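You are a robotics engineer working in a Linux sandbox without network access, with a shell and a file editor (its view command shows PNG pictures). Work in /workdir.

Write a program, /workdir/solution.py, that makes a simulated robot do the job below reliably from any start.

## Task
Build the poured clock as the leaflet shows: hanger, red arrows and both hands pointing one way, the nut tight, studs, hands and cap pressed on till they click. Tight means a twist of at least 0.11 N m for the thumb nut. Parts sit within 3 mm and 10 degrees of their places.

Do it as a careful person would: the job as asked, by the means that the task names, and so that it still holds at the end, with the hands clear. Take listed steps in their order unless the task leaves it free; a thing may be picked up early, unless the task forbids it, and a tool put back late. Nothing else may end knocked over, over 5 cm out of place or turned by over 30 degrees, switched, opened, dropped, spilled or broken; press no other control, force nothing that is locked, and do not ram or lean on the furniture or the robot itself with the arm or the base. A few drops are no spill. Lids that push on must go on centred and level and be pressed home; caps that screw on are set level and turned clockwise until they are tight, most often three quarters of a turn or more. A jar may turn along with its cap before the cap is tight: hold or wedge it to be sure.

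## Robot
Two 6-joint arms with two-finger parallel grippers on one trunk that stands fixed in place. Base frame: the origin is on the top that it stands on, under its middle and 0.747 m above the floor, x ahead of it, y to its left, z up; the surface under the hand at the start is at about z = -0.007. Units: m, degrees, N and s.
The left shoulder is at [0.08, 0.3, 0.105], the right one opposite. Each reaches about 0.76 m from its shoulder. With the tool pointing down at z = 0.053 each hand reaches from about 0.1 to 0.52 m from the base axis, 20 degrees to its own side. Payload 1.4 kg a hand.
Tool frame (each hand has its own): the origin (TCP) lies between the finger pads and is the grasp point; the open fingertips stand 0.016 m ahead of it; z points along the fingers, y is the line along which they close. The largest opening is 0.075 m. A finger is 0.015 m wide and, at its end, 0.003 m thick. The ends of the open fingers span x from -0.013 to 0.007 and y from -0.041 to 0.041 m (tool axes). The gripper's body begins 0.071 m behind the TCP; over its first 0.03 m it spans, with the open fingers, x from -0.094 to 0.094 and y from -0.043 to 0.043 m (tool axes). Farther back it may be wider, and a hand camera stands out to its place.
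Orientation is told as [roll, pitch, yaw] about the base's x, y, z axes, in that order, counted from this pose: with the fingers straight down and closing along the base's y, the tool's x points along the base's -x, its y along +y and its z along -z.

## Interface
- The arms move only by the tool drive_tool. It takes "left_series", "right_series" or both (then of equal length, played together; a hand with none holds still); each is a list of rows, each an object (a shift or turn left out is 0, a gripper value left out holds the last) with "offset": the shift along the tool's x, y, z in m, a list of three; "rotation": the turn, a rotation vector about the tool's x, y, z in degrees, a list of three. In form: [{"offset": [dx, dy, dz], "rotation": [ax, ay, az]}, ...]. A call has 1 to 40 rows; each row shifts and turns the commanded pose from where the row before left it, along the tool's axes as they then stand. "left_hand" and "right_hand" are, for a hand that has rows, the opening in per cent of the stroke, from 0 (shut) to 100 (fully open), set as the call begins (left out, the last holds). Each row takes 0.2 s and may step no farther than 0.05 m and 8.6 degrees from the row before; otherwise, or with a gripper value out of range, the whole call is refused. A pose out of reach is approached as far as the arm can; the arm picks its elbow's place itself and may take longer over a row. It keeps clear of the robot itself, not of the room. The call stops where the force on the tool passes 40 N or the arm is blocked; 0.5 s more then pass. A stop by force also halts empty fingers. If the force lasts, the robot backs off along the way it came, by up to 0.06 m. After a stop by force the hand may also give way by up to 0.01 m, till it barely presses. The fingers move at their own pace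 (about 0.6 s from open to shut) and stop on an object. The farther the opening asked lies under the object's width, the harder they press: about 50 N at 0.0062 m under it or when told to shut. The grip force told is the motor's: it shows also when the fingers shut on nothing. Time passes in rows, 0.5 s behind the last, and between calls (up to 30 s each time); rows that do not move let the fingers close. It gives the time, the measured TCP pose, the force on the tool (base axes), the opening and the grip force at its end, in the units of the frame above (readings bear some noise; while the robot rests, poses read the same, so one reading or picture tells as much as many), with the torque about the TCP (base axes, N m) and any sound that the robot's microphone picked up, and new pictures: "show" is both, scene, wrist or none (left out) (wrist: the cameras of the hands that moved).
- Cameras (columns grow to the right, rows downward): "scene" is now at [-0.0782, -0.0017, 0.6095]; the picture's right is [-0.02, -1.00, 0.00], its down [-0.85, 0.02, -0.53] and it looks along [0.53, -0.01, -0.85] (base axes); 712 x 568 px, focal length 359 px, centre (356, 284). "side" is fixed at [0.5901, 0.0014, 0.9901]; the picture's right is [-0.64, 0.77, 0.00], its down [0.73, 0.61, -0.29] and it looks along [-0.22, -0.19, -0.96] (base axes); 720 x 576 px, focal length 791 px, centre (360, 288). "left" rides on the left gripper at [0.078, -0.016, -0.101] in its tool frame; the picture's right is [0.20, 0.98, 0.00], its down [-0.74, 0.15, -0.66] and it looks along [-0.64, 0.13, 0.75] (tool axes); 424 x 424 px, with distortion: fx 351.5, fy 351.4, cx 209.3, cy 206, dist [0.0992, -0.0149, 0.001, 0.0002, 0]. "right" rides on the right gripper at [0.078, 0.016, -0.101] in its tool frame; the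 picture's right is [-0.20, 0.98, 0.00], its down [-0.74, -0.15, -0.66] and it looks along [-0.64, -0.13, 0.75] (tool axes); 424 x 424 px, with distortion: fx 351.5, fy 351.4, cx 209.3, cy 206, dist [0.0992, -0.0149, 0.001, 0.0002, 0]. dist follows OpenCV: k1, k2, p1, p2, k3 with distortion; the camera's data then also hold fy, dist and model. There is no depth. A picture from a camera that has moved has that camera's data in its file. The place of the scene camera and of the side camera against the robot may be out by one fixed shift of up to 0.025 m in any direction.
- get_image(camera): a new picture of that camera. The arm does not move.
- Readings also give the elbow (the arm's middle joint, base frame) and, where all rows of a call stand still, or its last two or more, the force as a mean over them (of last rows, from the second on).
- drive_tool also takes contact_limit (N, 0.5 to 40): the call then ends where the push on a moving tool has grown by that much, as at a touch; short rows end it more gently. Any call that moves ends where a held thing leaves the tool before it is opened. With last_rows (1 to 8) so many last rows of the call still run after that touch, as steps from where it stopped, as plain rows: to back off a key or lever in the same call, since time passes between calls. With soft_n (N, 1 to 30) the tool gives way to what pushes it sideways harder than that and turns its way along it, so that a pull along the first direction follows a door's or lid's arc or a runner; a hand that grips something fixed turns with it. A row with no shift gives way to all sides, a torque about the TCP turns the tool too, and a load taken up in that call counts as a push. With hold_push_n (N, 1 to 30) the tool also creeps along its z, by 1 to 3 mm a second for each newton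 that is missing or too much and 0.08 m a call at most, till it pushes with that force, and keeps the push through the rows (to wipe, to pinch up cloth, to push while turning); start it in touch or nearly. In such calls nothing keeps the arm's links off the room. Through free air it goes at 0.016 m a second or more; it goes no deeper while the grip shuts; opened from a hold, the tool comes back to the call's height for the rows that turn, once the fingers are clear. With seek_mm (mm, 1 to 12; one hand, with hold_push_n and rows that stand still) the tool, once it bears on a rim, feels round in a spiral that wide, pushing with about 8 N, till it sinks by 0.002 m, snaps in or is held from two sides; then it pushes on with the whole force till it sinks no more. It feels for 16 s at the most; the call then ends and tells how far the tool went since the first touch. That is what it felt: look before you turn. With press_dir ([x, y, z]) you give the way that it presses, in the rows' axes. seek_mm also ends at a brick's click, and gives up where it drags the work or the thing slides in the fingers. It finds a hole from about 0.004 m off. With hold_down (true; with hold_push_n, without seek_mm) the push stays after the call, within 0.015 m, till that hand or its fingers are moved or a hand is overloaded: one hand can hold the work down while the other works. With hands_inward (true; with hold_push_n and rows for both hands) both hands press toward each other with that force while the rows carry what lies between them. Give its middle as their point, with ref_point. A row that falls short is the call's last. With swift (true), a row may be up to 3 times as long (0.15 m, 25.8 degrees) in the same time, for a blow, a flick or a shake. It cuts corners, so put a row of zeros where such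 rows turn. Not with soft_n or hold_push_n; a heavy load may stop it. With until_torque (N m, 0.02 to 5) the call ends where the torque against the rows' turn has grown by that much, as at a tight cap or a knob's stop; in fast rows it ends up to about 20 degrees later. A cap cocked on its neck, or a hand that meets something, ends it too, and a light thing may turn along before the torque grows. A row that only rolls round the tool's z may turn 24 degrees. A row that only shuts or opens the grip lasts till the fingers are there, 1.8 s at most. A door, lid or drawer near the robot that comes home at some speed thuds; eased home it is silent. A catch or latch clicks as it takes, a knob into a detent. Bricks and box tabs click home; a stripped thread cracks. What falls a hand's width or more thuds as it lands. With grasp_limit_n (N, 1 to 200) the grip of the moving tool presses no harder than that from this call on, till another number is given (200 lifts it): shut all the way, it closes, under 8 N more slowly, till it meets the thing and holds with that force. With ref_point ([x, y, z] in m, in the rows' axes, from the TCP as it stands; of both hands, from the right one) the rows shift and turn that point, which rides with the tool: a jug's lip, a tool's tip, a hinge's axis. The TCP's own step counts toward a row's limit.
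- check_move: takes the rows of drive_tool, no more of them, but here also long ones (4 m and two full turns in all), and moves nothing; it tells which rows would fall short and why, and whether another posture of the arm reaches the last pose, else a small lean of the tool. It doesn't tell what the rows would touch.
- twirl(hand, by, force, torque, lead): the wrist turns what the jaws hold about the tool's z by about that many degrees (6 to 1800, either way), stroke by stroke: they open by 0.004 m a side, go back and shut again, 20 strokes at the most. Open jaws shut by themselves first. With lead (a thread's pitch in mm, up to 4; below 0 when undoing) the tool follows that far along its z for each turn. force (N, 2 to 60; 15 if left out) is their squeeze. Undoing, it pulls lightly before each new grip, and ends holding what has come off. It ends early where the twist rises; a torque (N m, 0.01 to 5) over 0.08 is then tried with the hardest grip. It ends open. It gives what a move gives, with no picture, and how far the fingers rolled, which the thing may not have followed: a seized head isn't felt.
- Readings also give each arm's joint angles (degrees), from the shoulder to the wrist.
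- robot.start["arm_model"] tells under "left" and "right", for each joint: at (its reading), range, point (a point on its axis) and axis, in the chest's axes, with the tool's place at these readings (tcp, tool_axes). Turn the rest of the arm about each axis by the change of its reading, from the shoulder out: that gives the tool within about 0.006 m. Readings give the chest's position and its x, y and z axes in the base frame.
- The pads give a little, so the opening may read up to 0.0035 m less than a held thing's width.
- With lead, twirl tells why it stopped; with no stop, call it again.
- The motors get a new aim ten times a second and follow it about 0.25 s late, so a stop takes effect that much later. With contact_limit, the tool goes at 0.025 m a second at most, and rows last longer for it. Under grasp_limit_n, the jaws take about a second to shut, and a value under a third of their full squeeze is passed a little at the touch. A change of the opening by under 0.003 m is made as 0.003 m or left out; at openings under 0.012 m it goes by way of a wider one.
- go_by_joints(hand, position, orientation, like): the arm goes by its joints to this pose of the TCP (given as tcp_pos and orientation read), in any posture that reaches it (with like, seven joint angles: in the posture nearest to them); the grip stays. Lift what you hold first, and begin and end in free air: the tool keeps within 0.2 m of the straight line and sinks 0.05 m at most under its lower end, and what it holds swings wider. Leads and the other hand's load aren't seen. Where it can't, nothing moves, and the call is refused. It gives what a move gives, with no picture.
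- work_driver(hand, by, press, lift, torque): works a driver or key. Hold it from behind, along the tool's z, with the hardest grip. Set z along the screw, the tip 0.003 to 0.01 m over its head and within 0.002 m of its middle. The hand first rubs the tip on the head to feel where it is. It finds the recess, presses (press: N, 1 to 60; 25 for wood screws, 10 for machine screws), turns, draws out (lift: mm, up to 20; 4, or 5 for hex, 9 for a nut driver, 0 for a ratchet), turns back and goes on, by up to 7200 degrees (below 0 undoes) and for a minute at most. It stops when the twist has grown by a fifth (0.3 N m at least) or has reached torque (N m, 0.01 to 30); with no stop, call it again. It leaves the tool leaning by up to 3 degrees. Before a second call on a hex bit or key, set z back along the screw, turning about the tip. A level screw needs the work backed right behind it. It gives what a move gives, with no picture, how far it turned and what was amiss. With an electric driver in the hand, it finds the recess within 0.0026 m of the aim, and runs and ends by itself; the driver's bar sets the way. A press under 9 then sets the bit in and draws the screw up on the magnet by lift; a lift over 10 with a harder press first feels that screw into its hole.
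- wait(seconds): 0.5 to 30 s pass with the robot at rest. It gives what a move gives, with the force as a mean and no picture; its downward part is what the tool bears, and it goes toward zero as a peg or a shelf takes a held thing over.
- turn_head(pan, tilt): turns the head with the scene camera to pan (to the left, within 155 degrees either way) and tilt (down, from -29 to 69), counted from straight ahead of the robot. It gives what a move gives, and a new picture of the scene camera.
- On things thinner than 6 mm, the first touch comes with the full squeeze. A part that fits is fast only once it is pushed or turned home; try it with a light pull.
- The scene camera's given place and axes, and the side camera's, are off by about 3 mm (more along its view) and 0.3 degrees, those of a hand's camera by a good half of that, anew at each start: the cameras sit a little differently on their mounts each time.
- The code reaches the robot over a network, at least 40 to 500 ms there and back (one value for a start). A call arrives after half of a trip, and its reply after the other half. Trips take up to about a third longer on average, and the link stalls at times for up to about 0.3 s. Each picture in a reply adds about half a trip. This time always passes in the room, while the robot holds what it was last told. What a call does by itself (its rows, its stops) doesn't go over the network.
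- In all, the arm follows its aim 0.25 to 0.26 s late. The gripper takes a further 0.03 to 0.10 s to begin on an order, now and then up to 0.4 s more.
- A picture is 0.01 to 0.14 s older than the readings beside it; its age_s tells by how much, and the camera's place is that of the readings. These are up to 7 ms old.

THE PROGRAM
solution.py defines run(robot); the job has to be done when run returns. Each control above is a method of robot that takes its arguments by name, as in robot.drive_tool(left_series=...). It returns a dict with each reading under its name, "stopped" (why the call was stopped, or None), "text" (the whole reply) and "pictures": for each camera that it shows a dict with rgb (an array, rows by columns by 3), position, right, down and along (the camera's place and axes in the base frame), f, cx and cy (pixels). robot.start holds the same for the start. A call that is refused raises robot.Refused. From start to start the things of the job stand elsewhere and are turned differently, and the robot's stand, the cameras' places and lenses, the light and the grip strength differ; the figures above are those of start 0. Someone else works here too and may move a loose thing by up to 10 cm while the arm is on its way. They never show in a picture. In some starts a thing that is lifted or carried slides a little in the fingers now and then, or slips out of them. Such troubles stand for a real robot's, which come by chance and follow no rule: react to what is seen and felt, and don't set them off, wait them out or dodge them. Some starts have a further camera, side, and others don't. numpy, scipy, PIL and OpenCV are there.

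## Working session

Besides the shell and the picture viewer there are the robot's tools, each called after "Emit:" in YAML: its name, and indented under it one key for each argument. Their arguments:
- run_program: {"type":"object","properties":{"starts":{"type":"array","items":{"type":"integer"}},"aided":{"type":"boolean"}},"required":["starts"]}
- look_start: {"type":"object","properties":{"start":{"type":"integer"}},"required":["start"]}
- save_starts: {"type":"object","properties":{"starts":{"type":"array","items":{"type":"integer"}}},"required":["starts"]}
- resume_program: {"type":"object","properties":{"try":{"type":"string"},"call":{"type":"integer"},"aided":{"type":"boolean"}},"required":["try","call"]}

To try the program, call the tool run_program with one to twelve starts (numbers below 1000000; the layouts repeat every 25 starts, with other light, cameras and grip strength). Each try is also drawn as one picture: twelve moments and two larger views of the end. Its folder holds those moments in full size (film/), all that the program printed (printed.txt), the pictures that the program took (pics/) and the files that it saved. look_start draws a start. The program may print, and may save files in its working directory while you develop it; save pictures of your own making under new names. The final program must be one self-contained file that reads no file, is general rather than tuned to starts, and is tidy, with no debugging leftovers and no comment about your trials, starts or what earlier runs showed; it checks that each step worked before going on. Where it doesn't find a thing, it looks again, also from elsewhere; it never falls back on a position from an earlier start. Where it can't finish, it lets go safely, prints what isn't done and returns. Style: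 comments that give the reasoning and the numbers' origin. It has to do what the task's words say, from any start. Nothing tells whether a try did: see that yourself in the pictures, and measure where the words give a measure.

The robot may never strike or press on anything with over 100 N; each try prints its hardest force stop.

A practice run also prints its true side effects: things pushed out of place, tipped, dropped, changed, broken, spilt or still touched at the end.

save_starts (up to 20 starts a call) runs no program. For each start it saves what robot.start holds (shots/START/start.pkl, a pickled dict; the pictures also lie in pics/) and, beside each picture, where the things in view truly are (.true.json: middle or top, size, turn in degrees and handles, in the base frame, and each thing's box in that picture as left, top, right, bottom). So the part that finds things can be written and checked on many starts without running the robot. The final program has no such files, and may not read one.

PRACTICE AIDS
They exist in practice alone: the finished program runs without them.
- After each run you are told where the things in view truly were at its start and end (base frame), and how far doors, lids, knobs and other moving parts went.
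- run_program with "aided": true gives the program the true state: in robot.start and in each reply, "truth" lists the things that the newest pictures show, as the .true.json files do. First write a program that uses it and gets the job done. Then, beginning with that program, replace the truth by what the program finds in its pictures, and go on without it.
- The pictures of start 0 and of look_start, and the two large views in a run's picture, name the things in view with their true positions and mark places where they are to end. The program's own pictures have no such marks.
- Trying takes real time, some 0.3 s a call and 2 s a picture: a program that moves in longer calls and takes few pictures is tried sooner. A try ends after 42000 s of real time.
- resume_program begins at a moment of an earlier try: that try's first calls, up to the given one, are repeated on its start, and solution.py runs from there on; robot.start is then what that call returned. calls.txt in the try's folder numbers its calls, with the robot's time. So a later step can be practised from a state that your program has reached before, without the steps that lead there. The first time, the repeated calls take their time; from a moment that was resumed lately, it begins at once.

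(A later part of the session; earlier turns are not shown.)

```bash
cd /workdir; cat src/j_handling.py src/k_job.py
```

```text
# ------------------------------------------------------------------ taking and setting down

GRASP_TOLERANCE = (1.5, 1.5, 1.2)       # about the scatter with which the soft joints come to rest
PUSHES = (4, 11, 17, 23, 28, 32)        # N; push fits take 5 to about 25
TIGHT = 0.16                            # N m; the task asks for 0.11


class Handler(Planner):
    @staticmethod
    def above(arm, tool, height):
        """The tool raised; at the end of the arm's reach it also comes nearer, or rises less."""
        inward = arm.axis - tool[:2, 3]
        for share, nearer in itertools.product((1, 0.7, 0.4), (0, 0.15, 0.3, 0.6)):
            pose = shift(*inward / norm(inward) * nearer * height, share * height) @ tool
            if joint_room(arm.joints_at(pose)) > DEG:
                return pose
        return tool

    def rise(self, arm, straight, more=22):
        clear = self.above(arm, arm.pose, straight + 4)
        arm.follow([*between(arm.pose, clear, 6), *between(clear, self.above(arm, clear, more), 9)],
                   False)

    def expect(self, arm, *things):
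        """Looks, and makes sure of these things or of something that lies on them."""
        seen = self.look(arm)
        for thing in things:
            if not any(other is thing or other.rests_on(thing) for other in seen):
                raise Trouble(f"the {thing.name} is not seen where it should be")

    def close_in(self, arm, goal, tolerance):
        """Moves and looks until the tool is within the tolerance of goal(). The joints stick
        and slip, so each try is a new draw; the tolerance widens a little with each."""
        for attempt in range(7):
            arm.move(goal())
            self.look(arm)
            miss = goal()[:3, 3] - arm.pose[:3, 3]
            log("   miss", miss)  #dev
            if (abs(miss) < np.multiply(tolerance, 1 + 0.12 * attempt)).all():
                return
        if norm(miss) > 4:
            raise Trouble(f"the {arm.name} hand does not get to where it is sent")

    @staticmethod
    def holds(arm, part):
        """The pads give, so the opening reads up to 3.5 mm under the width."""
        return -4.2 < arm.opening - HOLDS[part.name][0] < 2.5

    def shut(self, arm, part):
        arm.set_opening(0, grasp_limit_n=15 if part.name == "rubber washer" else 200)
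        if arm.opening > HOLDS[part.name][0]:
            arm.set_opening(0)
        if not self.holds(arm, part):
            raise Trouble(f"the fingers did not close on the {part.name}")

    def take(self, part, arm, grip):
        top, gap = self.station_of(part).top, gap_for(part.name)
        self.travel(arm, self.above(arm, part.pose @ grip, max(30, top + 12)), gap + 12)
        self.expect(arm, part)
        arm.move(raised(part.pose @ grip, 10), opening=gap)
        self.look(arm)
        self.close_in(arm, lambda: part.pose @ grip, GRASP_TOLERANCE)
        self.shut(arm, part)
        if part.root is not part:
            part.root.loosen(doubt(0.3, 0, 0, 0.2))
        # The closing pads push the part to their middle and turn its faces along theirs.
        local = part.within(arm)
        across, middle = local[Y, :3], np.array([*grip[:2, 3] * (part.name == "hanger"),
                                                 max(0, HOLDS[part.name][1])])
        face = np.round(across) if part.name in ("movement", "hanger") else across * [1, 1, 0]
        part.hand_over(arm, shift(*middle - across * (local @ [*middle, 1])[Y])
                       @ twist([0, 0, 0, *np.cross(face / norm(face), across)]) @ shift(*-middle))
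        part.loosen(doubt(0.4, 0.25, 1, 1))
        arm.held = part
        self.rise(arm, top)
        self.look(arm)
        log("   in hand", untwist(grip @ part.within(arm)) * [1, 1, 1, 57, 57, 57])  #dev

    @staticmethod
    def rocking(tool):
        """The dial's rim is taken with the hand pitched, and the closing fingers rock it up
        over the puck's far edge, 113 mm away. Gives the shift with which the hand follows."""
        normal = tool[:3, Y] * np.sign(tool[Z, Y])
        sine = norm(normal[:2])
        return 113 * np.r_[normal[:2] / sine * (1 - normal[Z]), sine] - RIM_DROP * normal

    def take_dial(self, dial, arm, grip):
        self.travel(arm, dial.pose @ grip @ shift(z=-RIM_WAY), gap_for("dial"))
        self.expect(arm, dial)
        self.close_in(arm, lambda: dial.pose @ grip @ shift(z=10 - RIM_WAY), 2)
        self.close_in(arm, lambda: dial.pose @ grip, 1.8)
        normal = grip[:3, Y] * np.sign(grip[Z, Y])
        ahead = turn(Z, np.arctan2(normal[Y], normal[X]))
        dial.hand_over(arm, ahead @ rim_tip(np.arccos(normal[Z])) @ inv(ahead))
        dial.loosen(doubt(2, 0.5, 1, 2))
        arm.held = dial
        arm.move(shift(*self.rocking(arm.pose)) @ arm.pose, 10, opening=14)
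        self.shut(arm, dial)
        self.kit["puck"].loosen(doubt(2))
        self.rise(arm, 0)
        self.look(arm)

    def lower(self, arm, station, place):
        """Feeds the held part down to place(). The holes have tenths of a millimetre to spare,
        less than the arm can aim; so a part that catches is eased in, or lifted and set again."""
        part, bias = arm.held, np.zeros(3)

        def tool(height):
            return shift(*bias) @ raised(place(), height) @ inv(part.within(arm))

        def offset():
            self.look(arm)
            log("   off", (part.pose - place())[:3, 3])  #dev
            return (part.pose - place())[:3, 3]

        self.close_in(arm, lambda: tool(station.top + 5), (1.2, 1.2, 2.5))
        off, caught = (part.pose - place())[:3, 3], False
        for _ in range(16):
            target = max(station.aim, off[Z] - (6 if caught else 9))
            heights = np.arange(target, off[Z] + 4 * caught, 2.5)[::-1]
            if caught:
                heights = [off[Z] + 5] * 2 + [*heights]
            arm.follow([tool(height) for height in heights], False)
            off = offset()
            bias = np.clip(bias - 0.3 * off * [1, 1, 0], -2.5, 2.5)
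            caught, ledge, heading = off[Z] > target + 3, off[Z], np.arctan2(-off[Y], -off[X])
            for way in (heading, heading + np.pi):
                if caught and off[Z] > station.end and not arm.clicked:
                    self.ease_in(arm, way)
                    log("   off ~")  #dev
                    off = offset()
                    caught = off[Z] > ledge - 1.5
            if off[Z] <= station.end or arm.clicked:
                if norm(off[:2]) > 4:
                    raise Trouble(f"the {part.name} went down beside its place")
                return
        raise Trouble(f"the {part.name} does not go into its place")

    @staticmethod
    def ease_in(arm, heading):
        """Slides a part over the edge it has caught on, tipped so that one side dips in and
        stops it at the right place, and levels it there. A peg dips its front, a ring its back."""
        part = arm.held
        if part.name == "movement":             # corner first
            corner = yaw_of(part.pose) + np.pi / 4
            heading = corner + np.pi / 2 * round((heading - corner) / (np.pi / 2))
        ahead, across = turn(Z, heading)[:3, :2].T
        tip = (4 if part.name in ("movement", "stud") else -4) * DEG
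        force, tipped, twisted = np.array([[0, 0.7, 1.4, 1.8, 1.8, 1.4, 1.2, 1.2, 1.2, 1.2, 0.5, 0],
                                           [0.6, 1, 1, 1, 1, 0.5, 0, 0, 0, 0, 0, 0],
                                           [0, 0, 0, 0, 0, 2, 2, 0.7, -0.7, -2, 0, 0]])[..., None]
        arm.push(part.pose[:3, 3], force * ahead - [0, 0, 4], tipped * tip * across + twisted * [0, 0, DEG])

    @staticmethod
    def press(arm):
        """Pushes the held part straight down, harder and harder until it clicks."""
        point, start, force = arm.held.pose[:3, 3], arm.joints, 0
        try:
            for harder in PUSHES + (0,):
                if not (arm.clicked and harder):
                    arm.push(point, np.outer(np.linspace(force, harder, 4), [0, 0, -1]), start=start)
                    force = harder
        except Stopped as stop:
            print(stop)
        if not arm.clicked:
            raise Trouble(f"the {arm.held.name} did not click")

    def put(self, arm, station, local):
        part = arm.held

        def place():
            return station.parent.pose @ local

        self.travel(arm, self.above(arm, raised(place(), station.top + 6) @ inv(part.within(arm)), 14))
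        self.expect(arm, *[] if station.parent is self.table else [station.parent.root])
        arm.clicked = False
        self.lower(arm, station, place)
        if station.is_seat and part.name in PRESSED:
            self.press(arm)
            self.done.append(part)
        arm.held = None
        part.hand_over(station.parent)
        if part.name != "dial":
            arm.set_opening(gap_for(part.name) + 2)
            self.rise(arm, station.top, 28)
        else:
            if station.is_seat:
                arm.set_opening(23)     # the lower finger just clears the holder's posts
            else:
                arm.move(shift(*-self.rocking(arm.pose)) @ arm.pose, 8, opening=14)
                arm.set_opening(gap_for("dial"))
            arm.move(arm.pose @ shift(z=-RIM_WAY), 6, free=False)
            self.rise(arm, 0, 50)
        self.settle(part, station, arm)

    def settle(self, part, station, arm):
        """Finds where a part that was let go of has come to rest: in place, or caught over it."""
        spin = turn(Z, yaw_of(inv(station.local) @ part.local @ inv(station.lying)))
        yaw = 0 if part.name in ROUND and station.is_seat else 3
        caught = station.parent, part.local, doubt(1, 2, 3, yaw)
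        part.put(station.parent, station.local @ spin @ station.lying,
                 doubt(0.35 if station.top else 2, 0.3, 0.3, yaw, station.lying))
        part.root.loosen(doubt(0.3, 0, 0, 0.2, part.root.local))
        if not self.confirm(part, arm) and not (self.last and self.try_poses(self.last, part, [caught])):
            raise Trouble(f"the {part.name} is not seen where it was set down")

    def strokes(self, point, opening, without):
        """The arm that can turn farthest about the vertical through a point, and its tool's
        poses about that point, counter-clockwise and 8 degrees apart."""
        best = 0, None, None
        for arm in self.arms:
            relief = self.relief(arm, without)
            for lean in (0, 10, -10, 20, 30, 40):
                tools = turn(Z, np.arange(0, 720, 8) * DEG) @ pinch(1.5, lean * DEG)
                cost = self.awkwardness(arm, relief, shift(*point) @ tools, opening, 8)
                ends = np.flatnonzero(np.isinf(cost))
                for first, last in zip(ends + 1, ends[1:]):
                    merit = (1 / (1 + 0.1 * cost[first:last])).sum()
                    if last - first > 3 and merit > best[0]:
                        best = merit, arm, tools[first:last]
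        if not best[0]:
            raise Trouble("no hand can turn there")
        return best[1:]

    def spin_dial(self, angle):
        """Turns the dial where it lies, by pressing on it with the open fingertips."""
        dial = self.kit["dial"]
        goal, on_puck = yaw_of(dial.within(dial.parent)) + angle, dial.root is dial
        arm, tools = self.strokes(raised(dial.pose, 5)[:3, 3], 72, [dial])
        span = 8 * DEG * (len(tools) - 2)

        def tool(yaw, height):
            return shift(*raised(dial.pose, 5 + height)[:3, 3]) @ turn(Z, yaw) @ tools[len(tools) // 2]

        for _ in range(4 + int(abs(angle) / span)):
            swing = np.clip(wrap(goal - yaw_of(dial.within(dial.parent))), -span, span)
            log("   spin", round(swing / DEG, 1)), log_truth(dial, self.kit["puck"])  #dev
            if abs(swing) < (5 if on_puck else 2.5) * DEG:
                return
            self.travel(arm, self.above(arm, tool(-swing / 2, 0), 45), 72)
            self.expect(arm, dial)
            self.close_in(arm, lambda: tool(-swing / 2, 5), (1.5, 1.5, 2.5))
            arm.move(tool(-swing / 2, -3), 3)
            # It slides easily while it turns, which is used to keep it over the puck's middle.
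            top = raised(dial.pose, 5)[:3, 3]
            inward = np.clip(0.15 * (self.kit["puck"].middle - top)[:2], -1.5, 1.5)
            force = [*inward, -12] if on_puck else [0, 0, -7]
            arm.push(top, np.outer([0.5, 1, 1], force))         # now both fingers bear
            angles = np.r_[np.linspace(0, swing, 3 + int(abs(swing) / (6 * DEG))), [swing] * 3]
            arm.push(top, np.outer([1] * (len(angles) - 2) + [0.5, 0], force), np.outer(angles, [0, 0, 1]))
            dial.hand_over(dial.parent, turn(Z, swing))
            dial.loosen(doubt(3 * on_puck, 0, 0, 5))
            self.rise(arm, 30)
            if not self.confirm(dial):
                raise Trouble("the dial's arrow is not seen")
        raise Trouble("the dial does not follow the fingers")

    def tighten(self):
        """Screws the nut down in strokes about the true vertical, until two strokes in a row
        end on its torque. It has 6 mm to go with a pitch of 1 mm."""
        nut, movement, dial = (self.kit[name] for name in ("thumb nut", "movement", "dial"))
        gap = gap_for(nut.name)
        arm, tools = self.strokes(raised(movement.pose, NUT_DOWN + 3.5)[:3, 3], gap, [nut])
        turned, stops, back = 0, 0, None

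        def grips(height):
            return shift(*raised(nut.pose, 3.5 + height)[:3, 3]) @ tools

        while turned < 12 * 360:
            if back is None:
                self.travel(arm, self.above(arm, grips(0)[-1], 35), gap)
            else:
                arm.follow([*between(arm.pose, grips(6)[back]), *grips(6)[back:]], False)
            self.expect(arm, movement.root)
            drift, height = yaw_of(dial.within(movement)), nut.within(movement)[Z, 3] - NUT_DOWN
            log("   stroke", turned, stops, f"height {height:.1f} drift {drift / DEG:.1f}"), log_truth(nut, dial)  #dev
            if stops >= 2 and height < 1.5:
                return self.rise(arm, 30)
            if abs(drift) > 4.5 * DEG and not stops and height > 0.5:   # the loose dial creeps
                self.rise(arm, 30)
                self.spin_dial(-drift)
                turned, back = turned + 200, None
                continue
            self.close_in(arm, lambda: grips(0)[-1], (1.5, 1.5, 1.5))
            self.shut(arm, nut)
            # A light push starts the thread; near the end short rows keep the stop gentle.
            way = grips(-4 if height > 4.5 else -2.5)[::-1]
            if height < 1.5:
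                way = np.concatenate([between(*ends, turn_step=4.5 * DEG) for ends in zip(way, way[1:])])
            try:
                arm.follow(way, False, until_torque=TIGHT)
                stops = 0
            except Stopped as stop:
                stops += "torque" in str(stop)
            arm.set_opening(gap)
            back = norm(tools[:, :3, :3] - arm.pose[:3, :3], axis=(1, 2)).argmin()
            angle = 8 * (len(tools) - 1 - back)
            turned += max(angle, 100)
            nut.hand_over(movement, shift(z=-np.clip(height, 0, angle / 360)))
            nut.loosen(doubt(0.05, 0.3))
            dial.loosen(doubt(0.1, 0, 0, 1))
            movement.loosen(doubt(0.3, 0, 0, 0.3))
        raise Trouble("the thumb nut does not get tight")
# ------------------------------------------------------------------ the job

class Job(Handler):
    def is_home(self, part):
        """Whether the part sits in its seat, within about half of what the task allows."""
        for seat in self.seats(part):
            error = inv(seat.local) @ part.within(seat.parent)
            if part.name == "thumb nut":            # anywhere on the thread
                error[Z, 3] = max(error[Z, 3], 0)
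            if (norm(error[:3, 3]) < 2 and tilt_of(error) < 6 * DEG and part.parent is seat.parent
                    and (part.name in ROUND + ("dial",) or abs(yaw_of(error)) < 4 * DEG)):
                return True
        return False

    def carry(self, part):
        """Brings the part to its seat, or one station nearer to it."""
        seats = self.seats(part)
        if isinstance(part.parent, Arm):
            arm, stations = part.parent, seats
        else:
            if part.name == "dial" and (angle := self.best_spin(seats[0])):
                self.spin_dial(angle)
            stations, cost, arm, grip = self.plan(part, seats)
            if cost == np.inf:
                raise Trouble(f"no hand can take the {part.name}")
            (self.take_dial if part.name == "dial" else self.take)(part, arm, grip)
            log_truth(part), checkpoint(self, "held " + part.name)  #dev
        station, local = self.choose_place(arm, stations)
        if not station:
            station, local = self.choose_place(arm, self.plan(part, seats, detour=True)[0])
        if not station:
            raise Trouble(f"the {part.name} can't be set down as it is held")
        self.put(arm, station, local)
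        log_truth(part), checkpoint(self, "put " + part.name)  #dev

    def withdraw(self):
        """Gets the hands out of whatever they were doing."""
        for arm in self.arms:
            if arm.held and not self.holds(arm, arm.held):
                print(f"the {arm.held.name} has left the fingers")
                part, arm.held = arm.held, None
                parent, z = self.support(part.pose[:3, 3], part)
                pose = upright(part.pose)
                pose[Z, 3] = z
                part.put(parent, inv(parent.pose) @ pose, doubt(6, 0.3, 0.5, 10))
            if not self.is_parked(arm):
                if not arm.held:
                    arm.set_opening(arm.opening + 12)
                    if abs(arm.pose[Z, Y]) > 0.7:           # a finger may be under the dial
                        arm.move(arm.pose @ shift(z=-RIM_WAY), 6, free=False)
                self.rise(arm, 35)

    def mount(self, part):
        troubles = 0
        for _ in range(14):
            try:
                if self.unsure:
                    self.withdraw()
                    self.locate(self.kit["holder"])
                    if not isinstance(part.parent, Arm) and part not in self.done:
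                        self.locate(part)
                    self.unsure = False
                if part in self.done:
                    return
                if part.name in PRESSED or not self.is_home(part):
                    self.carry(part)
                    continue
                if part.name == "dial":
                    self.spin_dial(-yaw_of(part.within(self.kit["movement"])))
                elif part.name == "thumb nut":
                    self.tighten()
                self.done.append(part)
            except Trouble as trouble:
                print(trouble)
                log("TROUBLE", trouble)  #dev
                self.unsure, troubles = True, troubles + 1
                checkpoint(self, "trouble")  #dev
                if troubles > 6:
                    break
                if troubles > DEV.patience: break  #dev
        raise Trouble(f"the {part.name} could not be put in its place")

    def build(self):
        parts = [thing for name in SEATS for thing in self.things if thing.name == name]
        try:
            if self.kit["holder"].parent: self.survey = int  #dev
            self.survey()
            checkpoint(self, "surveyed")  #dev
            for part in parts:
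                if part.name == DEV.until: break  #dev
                self.unsure |= not part.parent
                self.mount(part)
            for arm in self.arms:
                self.park(arm)
        except Trouble as trouble:
            print(f"Stopping: {trouble}.")
        left = [part.name for part in parts if part not in self.done]
        print("Not done: " + ", ".join(left) if left else "The clock is built.")


def run(robot):
    Job(robot).build()
```

```bash
cd /workdir; cat src/c_belief.py src/e_arm.py src/f_world.py
```

```text
# ------------------------------------------------------------------ what is known, and how well

def doubt(xy=0.0, z=0.0, tilt=0.0, yaw=0.0, lying=np.eye(4)):
    """Standard deviations of a pose, in the axes of a thing that lies so. Angles in degrees."""
    return abs([[xy, xy, z], [tilt * DEG, tilt * DEG, yaw * DEG]] @ lying[:3, :3]).ravel()


class Belief:
    """One Kalman filter over all unknowns, so that what a picture tells of one thing also
    corrects the arm that took it and everything that arm has seen before."""

    def __init__(self):
        self.mean = np.zeros(0)
        self.cov = np.zeros((0, 0))

    def add(self, sigmas):
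        index = len(self.mean) + np.arange(len(sigmas))
        self.mean = np.pad(self.mean, (0, len(index)))
        self.cov = np.pad(self.cov, (0, len(index)))
        self.fade(index, 0, sigmas)
        return index

    def fade(self, index, kept, sigmas):
        """These unknowns keep that share of their value and get fresh noise."""
        scale = np.ones(len(self.mean))
        scale[index] = kept
        self.mean = self.mean * scale
        self.cov = self.cov * np.outer(scale, scale)
        self.cov[index, index] += np.square(sigmas)

    def gain(self, rows):
        """Kalman gain for measurement rows that are scaled to unit noise."""
        spread = self.cov @ rows.T
        return spread @ inv(rows @ spread + np.eye(len(rows)))

    def update(self, rows, misses):
        gain = self.gain(rows)
        self.mean = self.mean + gain @ misses
        cov = self.cov - gain @ (rows @ self.cov)
        self.cov = (cov + cov.T) / 2


class Frame:
    """A pose that is known, with some doubt, relative to a parent frame."""

    def __init__(self, belief, parent, local, sigmas):
        self.belief, self.parent, self.local = belief, parent, local
        self.index = belief.add(sigmas)

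    def state(self):
        """The pose in base axes and its twist for a change of each unknown."""
        if self.parent:
            base, slopes = self.parent.state()
        else:
            base, slopes = np.eye(4), np.zeros((6, len(self.belief.mean)))
        error = self.belief.mean[self.index]
        slopes[:, self.index] = adjoint(base @ self.local @ shift(*error[:3]))
        return base @ self.local @ twist(error), slopes

    @property
    def pose(self):
        return self.state()[0]

    def seen_from(self, other):
        """The pose in the other's axes, with the slopes in its own."""
        (pose, slopes), (base, base_slopes) = self.state(), other.state()
        return inv(base) @ pose, adjoint(inv(pose)) @ (slopes - base_slopes)

    def within(self, other):
        return inv(other.pose) @ self.pose

    def put(self, parent, local, sigmas):
        """Forgets where it was."""
        self.parent, self.local = parent, local
        self.belief.fade(self.index, 0, sigmas)

    def loosen(self, sigmas):
        self.belief.fade(self.index, 1, sigmas)

    def hand_over(self, parent, step=np.eye(4)):
        """From now on it moves with another parent; what is known of it is kept. A step in
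        its own axes corrects a pose that was taken for a look-alike."""
        local, slopes = self.seen_from(parent)
        self.parent, self.local = parent, local @ step
        change = np.eye(len(self.belief.mean))
        change[self.index] = adjoint(inv(step)) @ slopes
        self.belief.cov = change @ self.belief.cov @ change.T
        self.belief.mean = self.belief.mean.copy()
        self.belief.mean[self.index] = 0


class Thing(Frame):
    def __init__(self, belief, name, shape):
        super().__init__(belief, None, np.eye(4), doubt())
        self.name, self.shape = name, shape

    @property
    def middle(self):
        return apply(self.pose, self.shape.middle[None])[0]

    @property
    def root(self):
        """The lowest thing of the pile that this one is part of."""
        return self.parent.root if isinstance(self.parent, Thing) else self

    def rests_on(self, other):
        parent = self.parent
        return parent is other or isinstance(parent, Thing) and parent.rests_on(other)
# ------------------------------------------------------------------ one arm

# Rough mass (kg) and centre of links 2 to 6; they only give the pattern of the joints' sag.
MASSES = [(1.4, (0, 0, 132)), (1.0, (-30, 0, 122)), (0.45, (-40, 0, 37)), (0.4, (0, 0, 0)),
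          (0.7, (5, 0, 75))]
# How far a joint may be from its reading: a fixed offset, sag per N m, two terms that vary
# with its angle, and play, which is new after each move.
JOINT_DOUBT = DEG * np.array([[2.5] * 6, [0, 0.15, 0.5, 0.7, 0.7, 0.7], [0.6] * 6, [0.6] * 6])
PLAY = DEG * np.array([0.18, 0.12, 0.15, 0.18, 0.15, 0.15])
# Friction leaves each joint this far short of its command, so commands lead by as much. The
# lead builds up over the joint's first travel. Both were measured with small steps.
FRICTION = DEG * np.array([0.18, 0.28, 0.27, 0.20, 0.15, 0.20])
FRICTION_TRAVEL = DEG * np.array([0.17, 0.05, 0.05, 0.07, 0.05, 0.07])
STIFFNESS = 1000 * np.array([80, 80, 80, 10, 10, 10])   # N mm a radian, from pressing on a top
ROW_GRAIN = doubt(0.1, 0.1, 0.01, 0.01)     # finer parts of a row get lost on the way
MOST_TRIM = doubt(7, 7, 2, 2)           # more than friction explains; it would press with 4 N
# Sections of a finger: z, far x, inner and outer y from its pad. The near x is always 7.
FINGER = np.array([[14.5, -4, 0, 3], [-13, -28, 0.8, 7.5], [-45, -58, 3, 21], [-72, -84, 8, 27]])


def finger_hulls(opening, margin=0):
    return np.array([[(x, side * (opening / 2 + y), z) for z, far, inner, outer in FINGER
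                      for x in (far - margin, 7 + margin) for y in (inner - margin, outer + margin)]
                     for side in (-1, 1)])


def finger_points(opening):
    points = []
    for z in (14.5, 10, 5, -1, -8, -16, -25, -35, -45):
        far, inner, outer = (np.interp(-z, -FINGER[:, 0], FINGER[:, k]) for k in (1, 2, 3))
        ys = np.outer([-1, 1], opening / 2 + np.array([inner, outer])).ravel()
        points.append(at_height(grid(np.linspace(far, 7, 3 if z > 0 else 5), ys), z))
    return np.concatenate(points)


def body_points(opening):
    """The gripper behind its fingers: racks that slide out with them, motor and camera."""
    half = max(43, opening / 2 + 28)
    return np.r_[at_height(grid(np.linspace(-72, 7, 5), (-opening / 2 - 25, opening / 2 + 25)), -60),
                 at_height(grid(np.linspace(-93, 6, 6), np.linspace(-half, half, 5)), -71),
                 at_height(grid((-93, -44, 6), (-half, half)), -88),
                 np.concatenate([at_height(circle(62, -44, 0, 8), z) for z in (-115, -150, -195)]),
                 np.array(list(itertools.product((64, 82, 100), (-32, 0, 32), (-124, -90)))),
                 at_height(grid((10, 30, 50), (-10, 10)), -95)]


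def arm_points(side, joints):
    """Points round the wrist's motors and the forearm, in base axes."""
    links = link_poses(side, joints)
    wrist = np.array(list(itertools.product((-105, -35, 35), (-40, 40), (-35, 40, 105))))
    forearm = np.array(list(itertools.product((-85, -30), (-30, 30), (60, 140, 220))))
    return np.concatenate([apply(links[3], wrist), apply(links[2], forearm)], -2)


class Arm:
    """Drives one arm by true poses, and is the frame of its tool."""

    def __init__(self, robot, belief, name):
        self.robot, self.belief, self.name = robot, belief, name
        self.side = side = 1 if name == "left" else -1
        self.axis = np.array([LINKS[0][0][X], side * ARM_Y])
        self.terms = belief.add(JOINT_DOUBT.ravel()).reshape(JOINT_DOUBT.shape)
        self.play = belief.add(PLAY)
        self.foot = belief.add([3, 3, 2])
        mount = shift(78, -16 * side, -101)
        mount[:3, :3] = Rotation.from_matrix(np.transpose([
            [0.203 * side, 0.979, 0], [-0.739, 0.153 * side, -0.656],
            [-0.6426, 0.133 * side, 0.7545]])).as_matrix()
        self.camera = Frame(belief, self, mount @ shift(z=-1.1), doubt(1, 2.1, 0.16, 0.16))
        self.held, self.clicked = None, False
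        self.joints = np.zeros(6)
        self.read(robot.start)
        self.restart()

    def restart(self):
        """After a stop, or a call that steers itself, the robot's command is where the arm is."""
        self.command, self.aim = self.reading, self.joints
        self.slack = self.trim = np.zeros(6)

    def read(self, reply):
        self.reading = shift(*np.multiply(reply[self.name + "_tcp_pos"], 1000))
        self.reading[:3, :3] = Rotation.from_euler(
            "xyz", reply[self.name + "_orientation"], degrees=True).as_matrix() @ DOWN[:3, :3]
        self.opening = 1000 * reply[self.name + "_opening"]
        self.clicked |= any(word in str(reply.get("heard")) for word in ("snap", "click"))
        joints = joints_for(self.side, self.reading)
        kept = np.exp(-abs(joints - self.joints) / (0.6 * DEG) - 0.05)
        self.belief.fade(self.play, kept, PLAY * np.sqrt(1 - kept ** 2))
        self.joints, self.pattern, self.known = joints, self.patterns(joints), {}

    def patterns(self, joints):
        """What the terms of JOINT_DOUBT are multiplied by in a posture."""
        links = link_poses(self.side, joints)
        torque, mass, moment = np.zeros(joints.shape), 0, 0
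        for k in range(5, 0, -1):
            mass += MASSES[k - 1][0]
            moment = moment + MASSES[k - 1][0] * (links[k] @ [*MASSES[k - 1][1], 1])[..., :3]
            lever = (moment - mass * links[k][..., :3, 3]) / 1000
            torque[..., k] = (np.cross(lever, [0, 0, -9.81]) * links[k][..., :3, LINKS[k][1]]).sum(-1)
        swing = joints - DEG * np.array([0, 20, 90, 60, 0, 0])      # from a usual posture
        return np.stack([np.ones(joints.shape), torque, np.sin(swing), 1 - np.cos(swing)], -2)

    def state(self):
        mean = self.belief.mean
        joints = self.joints + (self.pattern * mean[self.terms]).sum(0) + mean[self.play]
        key = len(mean), *joints, *mean[self.foot]
            links = shift(*mean[self.foot]) @ link_poses(self.side, joints)
            axes = np.array([link[:3, axis] for link, (_, axis) in zip(links, LINKS)])
            screws = np.c_[np.cross(links[:6, :3, 3], axes), axes].T
            slopes = np.zeros((6, len(mean)))
            slopes[:, self.terms] = screws[:, None] * self.pattern
            slopes[:, self.play] = screws
            slopes[:3, self.foot] = np.eye(3)
            self.known = {key: (links[6], slopes)}
        return tuple(part.copy() for part in self.known[key])

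    @property
    def pose(self):
        return self.state()[0]

    @property
    def shape(self):
        left, right = finger_hulls(self.opening, 0.4)
        return Shape(99).solid(left).solid(right)

    @property
    def load(self):
        """The corners of the held part in tool axes."""
        return apply(self.held.within(self), self.held.shape.corners) if self.held else None

    def joints_at(self, tool):
        """The joint readings at which the tool truly has this pose."""
        true = joints = joints_for(self.side, shift(*-self.belief.mean[self.foot]) @ tool)
        for _ in range(2):
            joints = true - (self.patterns(joints) * self.belief.mean[self.terms]).sum(-2)
        return joints

    def tool_at(self, joints):
        joints = joints + (self.patterns(joints) * self.belief.mean[self.terms]).sum(-2)
        return shift(*self.belief.mean[self.foot]) @ link_poses(self.side, joints)[6]

    def drive(self, postures, opening=None, **options):
        """Moves through the joint readings, one to a row. The robot's command carries over
        from call to call, so it is kept here too."""
        if not np.isfinite(postures).all():
            raise Trouble(f"a pose is out of the {self.name} arm's reach")
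        if opening is not None:
            options[self.name + "_hand"] = float(np.clip(100 * opening / STROKE, 0, 100))
        for first in range(0, len(postures), 40):
            rows, before = [], (self.aim, self.command)
            for aim in np.clip(postures[first:first + 40], *RANGES):
                self.slack = np.clip(self.slack + (aim - self.aim) / FRICTION_TRAVEL, -1, 1)
                command = link_poses(self.side, np.clip(aim + FRICTION * self.slack, *RANGES))[6]
                step = ROW_GRAIN * np.round(untwist(inv(self.command) @ command) / ROW_GRAIN)
                self.aim, self.command = aim, self.command @ twist(step)
                rows.append({"offset": (step[:3] / 1000).tolist(),
                             "rotation": (step[3:] / DEG).tolist()})
            try:
                reply = self.robot.drive_tool(**{self.name + "_series": rows}, **options)
            except self.robot.Refused as refusal:
                self.aim, self.command = before
                raise Trouble(f"the robot refused a move: {refusal}") from refusal
            self.read(reply)
            log_move(self, len(rows), options, reply)  #dev
            if why := reply["stopped"] or ", ".join(key for key in reply if "out of reach" in key):
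                self.restart()
                raise Stopped(f"the {self.name} arm stopped: {why}")

    def follow(self, poses, free=True, **options):
        """Moves through true poses. If the tool is free, what it is off its aim is partly sag
        and partly chance, and most of it is trimmed away; else it is a push, and is not."""
        if free:
            error = untwist(inv(self.pose) @ self.tool_at(self.aim))
            self.trim = np.clip(0.7 * self.trim + 0.3 * error, -MOST_TRIM, MOST_TRIM)
        self.drive(self.joints_at(np.array([*poses, poses[-1]]) @ twist(self.trim)), **options)

    def push(self, point, forces, turns=(0, 0, 0), start=None):
        """Pushes with these forces, one to a row, at a point that touches something, while the
        tool turns about it by these rotation vectors (all in base axes). The joints are springs,
        so each one's aim leads by its share of the torque."""
        turns = twist(np.pad(np.broadcast_to(turns, np.shape(forces)), [(0, 0), (3, 0)]))
        tools = shift(*point) @ turns @ shift(*-point) @ self.tool_at(self.joints if start is None else start)
        links = link_poses(self.side, joints_for(self.side, tools))
        torques = [(np.cross(point - link[:, :3, 3], forces) * link[:, :3, axis]).sum(1)
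                   for link, (_, axis) in zip(links, LINKS)]
        self.drive(self.joints_at(tools) + np.transpose(torques) / STIFFNESS)

    def move(self, goal, step=12.0, **options):
        self.follow(between(self.pose, goal, step), **options)

    def set_opening(self, opening, rows=3, **options):
        self.drive([self.aim] * rows, opening, **options)


def between(start, end, step=20.0, turn_step=7 * DEG):
    """Poses along the straight way from one pose to another, without the first."""
    way = end[:3, 3] - start[:3, 3]
    swing = untwist(inv(start) @ end) * [0, 0, 0, 1, 1, 1]
    count = int(np.ceil(max(norm(way) / step, norm(swing) / turn_step, 1e-9)))
    return np.array([shift(*way * k / count) @ start @ twist(swing * k / count)
                     for k in range(1, count + 1)])
# ------------------------------------------------------------------ the table and what is on it

class World:
    """Keeps track of the things by the cameras."""

    def __init__(self, robot):
        self.robot = robot
        self.belief = belief = Belief()
        self.random = np.random.default_rng(0)
        self.arms = [Arm(robot, belief, name) for name in ("left", "right")]
        self.table = Frame(belief, None, shift(z=-5), doubt(z=4))
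        # The head camera is out by one shift of up to 25 mm, and sits loosely on its mount.
        self.head = Frame(belief, Frame(belief, None, np.eye(4), doubt(10, 10)), np.eye(4),
                          doubt(2, 4, 0.25, 0.25))
        self.things = []
        self.reference = {}

    def new(self, name):
        self.things.append(Thing(self.belief, name, SHAPES[name]))
        return self.things[-1]

    def placed(self):
        return {thing: thing.pose for thing in self.things
                if thing.rests_on(self.table) or isinstance(thing.parent, Arm)}

    def picture(self, arm=None, data=None):
        """A picture of an arm's camera or of the head's, with the robot masked out."""
        name = arm.name if arm else "scene"
        data = data or self.robot.get_image(camera=name)["pictures"][name]
        seen = self.reference.setdefault(name, [])
        if (colour := table_colour(data["rgb"])) is not None:
            seen.append(colour)
        reference = np.median(seen, 0) if seen else np.array([-0.08, -0.18, 4.8])
        if arm:
            picture = Picture(data, arm.camera, reference)
            picture.clear[345:] = 0             # the gripper's body fills these rows
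            hulls = apply(inv(arm.camera.within(arm)), finger_hulls(arm.opening, 1))
        else:
            head = copy.copy(self.head)         # shares the unknowns, keeps this picture's pose
            head.local = shift(*np.multiply(data["position"], 1000))
            head.local[:3, :3] = Rotation.from_matrix(np.transpose(
                [data["right"], data["down"], data["along"]])).as_matrix()
            picture = Picture(data, head, reference)
            hulls = [apply(inv(head.pose), hull) for each in self.arms
                     for hull in self.arm_hulls(each)]
        for hull in hulls:
            pixels = np.clip(picture.project(hull), -3000, 3000).round().astype(np.int32)
            cv2.fillConvexPoly(picture.clear, cv2.convexHull(pixels), 0)
        return picture

    @staticmethod
    def arm_hulls(arm):
        links = link_poses(arm.side, joints_for(arm.side, arm.pose))
        half = max(43, arm.opening / 2 + 28)
        boxes = [(0, (-35, 50), (-40, 40), (-90, 30)), (1, (-30, 30), (-35, 35), (0, 295)),
                 (2, (-85, -30), (-30, 30), (-10, 260)), (3, (-100, 35), (-38, 38), (-30, 105)),
                 (6, (-75, -13), (-31, 31), (-195, -85)), (6, (-90, 7), (-half, half), (-88, -50))]
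        return [apply(links[k], np.array(list(itertools.product(*spans)))) for k, *spans in boxes]

    def fit(self, picture, thing, span=99):
        """Fits one thing near where it is believed to be. Gives how well it fits, or 0 if it
        is not seen there; the belief changes only with a good fit."""
        belief = self.belief
        mean, cov, blockers = belief.mean, belief.cov, self.placed()
        outline = Outline(picture, thing, blockers)
        if (count := len(outline.edges)) < 16:
            return 0
        riders = (Outline(picture, other, blockers) for other in blockers if other.rests_on(thing))
        change = rough_fit(outline, riders, self.random, span)
        if np.any(change):
            belief.mean = mean + change
            outline = Outline(picture, thing, self.placed())
        merit = 0
        if len(outline.edges) >= 16:
            share = fine_fit(outline, mean) * min(1, 1.15 * len(outline.edges) / count)
            colour = outline.colour_share()
            # Clutter puts an edge under a third of the points by chance, and under more of few.
            needed = 0.65 + 1.3 / np.sqrt(len(outline.edges))
            held = isinstance(thing.parent, Arm)        # then it is there, whatever is behind it
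            merit = share + 0.3 * min(max(colour, 0.5) if held else colour, 0.6)
            merit *= merit > needed - 0.05 * held
            log_fit(picture, outline, share, colour, merit, mean, cov)  #dev
        if not merit:
            belief.mean, belief.cov = mean, cov
        return merit

    def leeway(self, thing):
        """How a thing may have been nudged, or have slid in the fingers, unnoticed."""
        yaw = 0 if thing.name in ROUND else 6
        if isinstance(thing.parent, Arm):
            return doubt(5, 0.5, 1.5, yaw) if thing.name == "dial" else doubt(2, 2, 6, yaw)
        if thing.parent is self.table or thing.name in KNOBS and thing.parent.name == "board":
            return doubt(3, 0, 0, yaw / 2, thing.local)
        return doubt(0.4, 0, 0, yaw)

    def track(self, picture, thing, edges):
        """Fits a thing where it is believed to be. Unless that fits well, it is also tried
        within its leeway, and left there if that fits clearly better."""
        belief = self.belief
        before = belief.mean, belief.cov
        merit = self.fit(picture, thing)
        if merit < 1 and edges > 30:
            first, (belief.mean, belief.cov) = (belief.mean, belief.cov), before
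            thing.loosen(self.leeway(thing))
            least = 0 if isinstance(thing.parent, Arm) else 0.8 + 1.3 / np.sqrt(edges)
            if self.fit(picture, thing) > max(merit + 0.1, least):
                DEV.line += "*"  #dev
                return True
            belief.mean, belief.cov = first
        return merit > 0

    def observe(self, picture, names=SHAPES.keys() - {"leaflet"}):
        """Fits the things in the picture, the biggest first. Gives those it saw."""
        log_picture(self, picture)  #dev
        blockers = self.placed()
        sizes = {thing: len(Outline(picture, thing, blockers).edges)
                 for thing in blockers if thing.name in names}
        return {thing for thing in sorted(sizes, key=sizes.get, reverse=True)
                if sizes[thing] >= 16 and self.track(picture, thing, sizes[thing])}

    def spots_of(self, thing):
        """The colour spots of a thing and, with less weight, of what lies on it."""
        return np.concatenate([
            np.c_[apply(part.within(thing), part.shape.spots[:, :3]),
                  part.shape.spots[:, 3:] * [1, 1 if part is thing else 0.25]]
            for part in self.things if part is thing or part.rests_on(thing)])

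    def guesses(self, picture, thing, z):
        """Upright poses at the height z whose colours suit the picture, the best first."""
        spots = self.spots_of(thing)
        size = norm(thing.shape.corners[:, :2], axis=1).max()
        view = inv(picture.camera.pose)
        scale = picture.focal[0] / (picture.camera.pose[2, 3] - z) / 1.3      # pixels a mm
        stride = int(np.clip(size * scale / 5, 2, 16))
        blur = 1 if stride < 3 else 2 if stride < 8 else 4
        places = picture.on_level(grid(*(np.arange(4, n - 4, stride) for n in picture.size)), z)
        places = twist(np.pad(places[norm(places, axis=1) < 1100], [(0, 0), (0, 3)]))
        turns = turn(Z, np.arange(0, 360, 5) * DEG)
        merit = np.max([picture.colour_match(view @ places @ each, spots, blur)
                        for each in turns[::9]], 0)
        poses = places[np.argsort(-merit)[:60]] @ turns[:, None]
        for step in (0.12, 0.05, 0.02, 0):          # each turn finds its own best place
            merit = picture.colour_match(view @ poses, spots, blur if step > 0.03 else 1)
            best = poses[np.arange(len(turns)), merit.argmax(1)]
            nudges = grid(range(-2, 3), range(-2, 3)) * step * min(size, 100)
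            poses = twist(np.pad(nudges, [(0, 0), (0, 4)])) @ best[:, None]
        merit = merit.max(1)
        peaks = np.flatnonzero(merit >= np.max([np.roll(merit, k) for k in range(-4, 5)], 0))
        return [best[k] for k in peaks[np.argsort(-merit[peaks])][:4] if merit[k] > 0.25]

    def try_poses(self, picture, thing, choices, favour=0.0):
        """Keeps the (parent, local pose, doubt) that fits the picture best, if any does. The
        first may be favoured."""
        before = thing.parent, thing.local, self.belief.mean, self.belief.cov
        best, result = 0, before
        for choice in choices:
            self.belief.mean, self.belief.cov = before[2:]
            thing.put(*choice)
            if merit := self.fit(picture, thing, 5):
                merit += favour * (choice is choices[0]) + (0.2 if thing.name in KNOBS else 1.6) * picture.colour_match(
                    thing.within(picture.camera), self.spots_of(thing), 0)
            if merit > best:
                best, result = merit, (*choice[:2], self.belief.mean, self.belief.cov)
        thing.parent, thing.local, self.belief.mean, self.belief.cov = result
        return best

    def find(self, picture, thing):
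        """Looks all over the picture for a thing that stands on the table or on the puck."""
        log_picture(self, picture)  #dev
        floor = self.table.pose
        z = floor[2, 3] + (35.2 if thing.name == "dial" else 0)
        sigmas = doubt(40, 2, 1, 15) if thing.name == "leaflet" else doubt(40, 0.1, 0.1, 15)
        return self.try_poses(picture, thing, [(self.table, inv(floor) @ pose, sigmas)
                                               for pose in self.guesses(picture, thing, z)])

    def read_arrow(self, picture, thing):
        """Outlines repeat as a thing turns; a close picture of its red arrow settles its turn."""
        if thing.name not in ("dial", "movement"):
            return True
        arrow = thing.shape.spots[thing.shape.spots[:, 3] == RED]
        angles = np.arange(0, 360, 3 if thing.name == "dial" else 90) * DEG
        merit = picture.colour_match(thing.within(picture.camera) @ turn(Z, angles), arrow, 1)
        if merit.max() < 0.4 * arrow[:, 4].sum():
            return False
        if merit[0] < 0.8 * merit.max():
            thing.hand_over(thing.parent, turn(Z, angles[merit.argmax()]))
            thing.loosen(doubt(0.5, 0, 0, 3))
            return bool(self.fit(picture, thing))
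        return True
```

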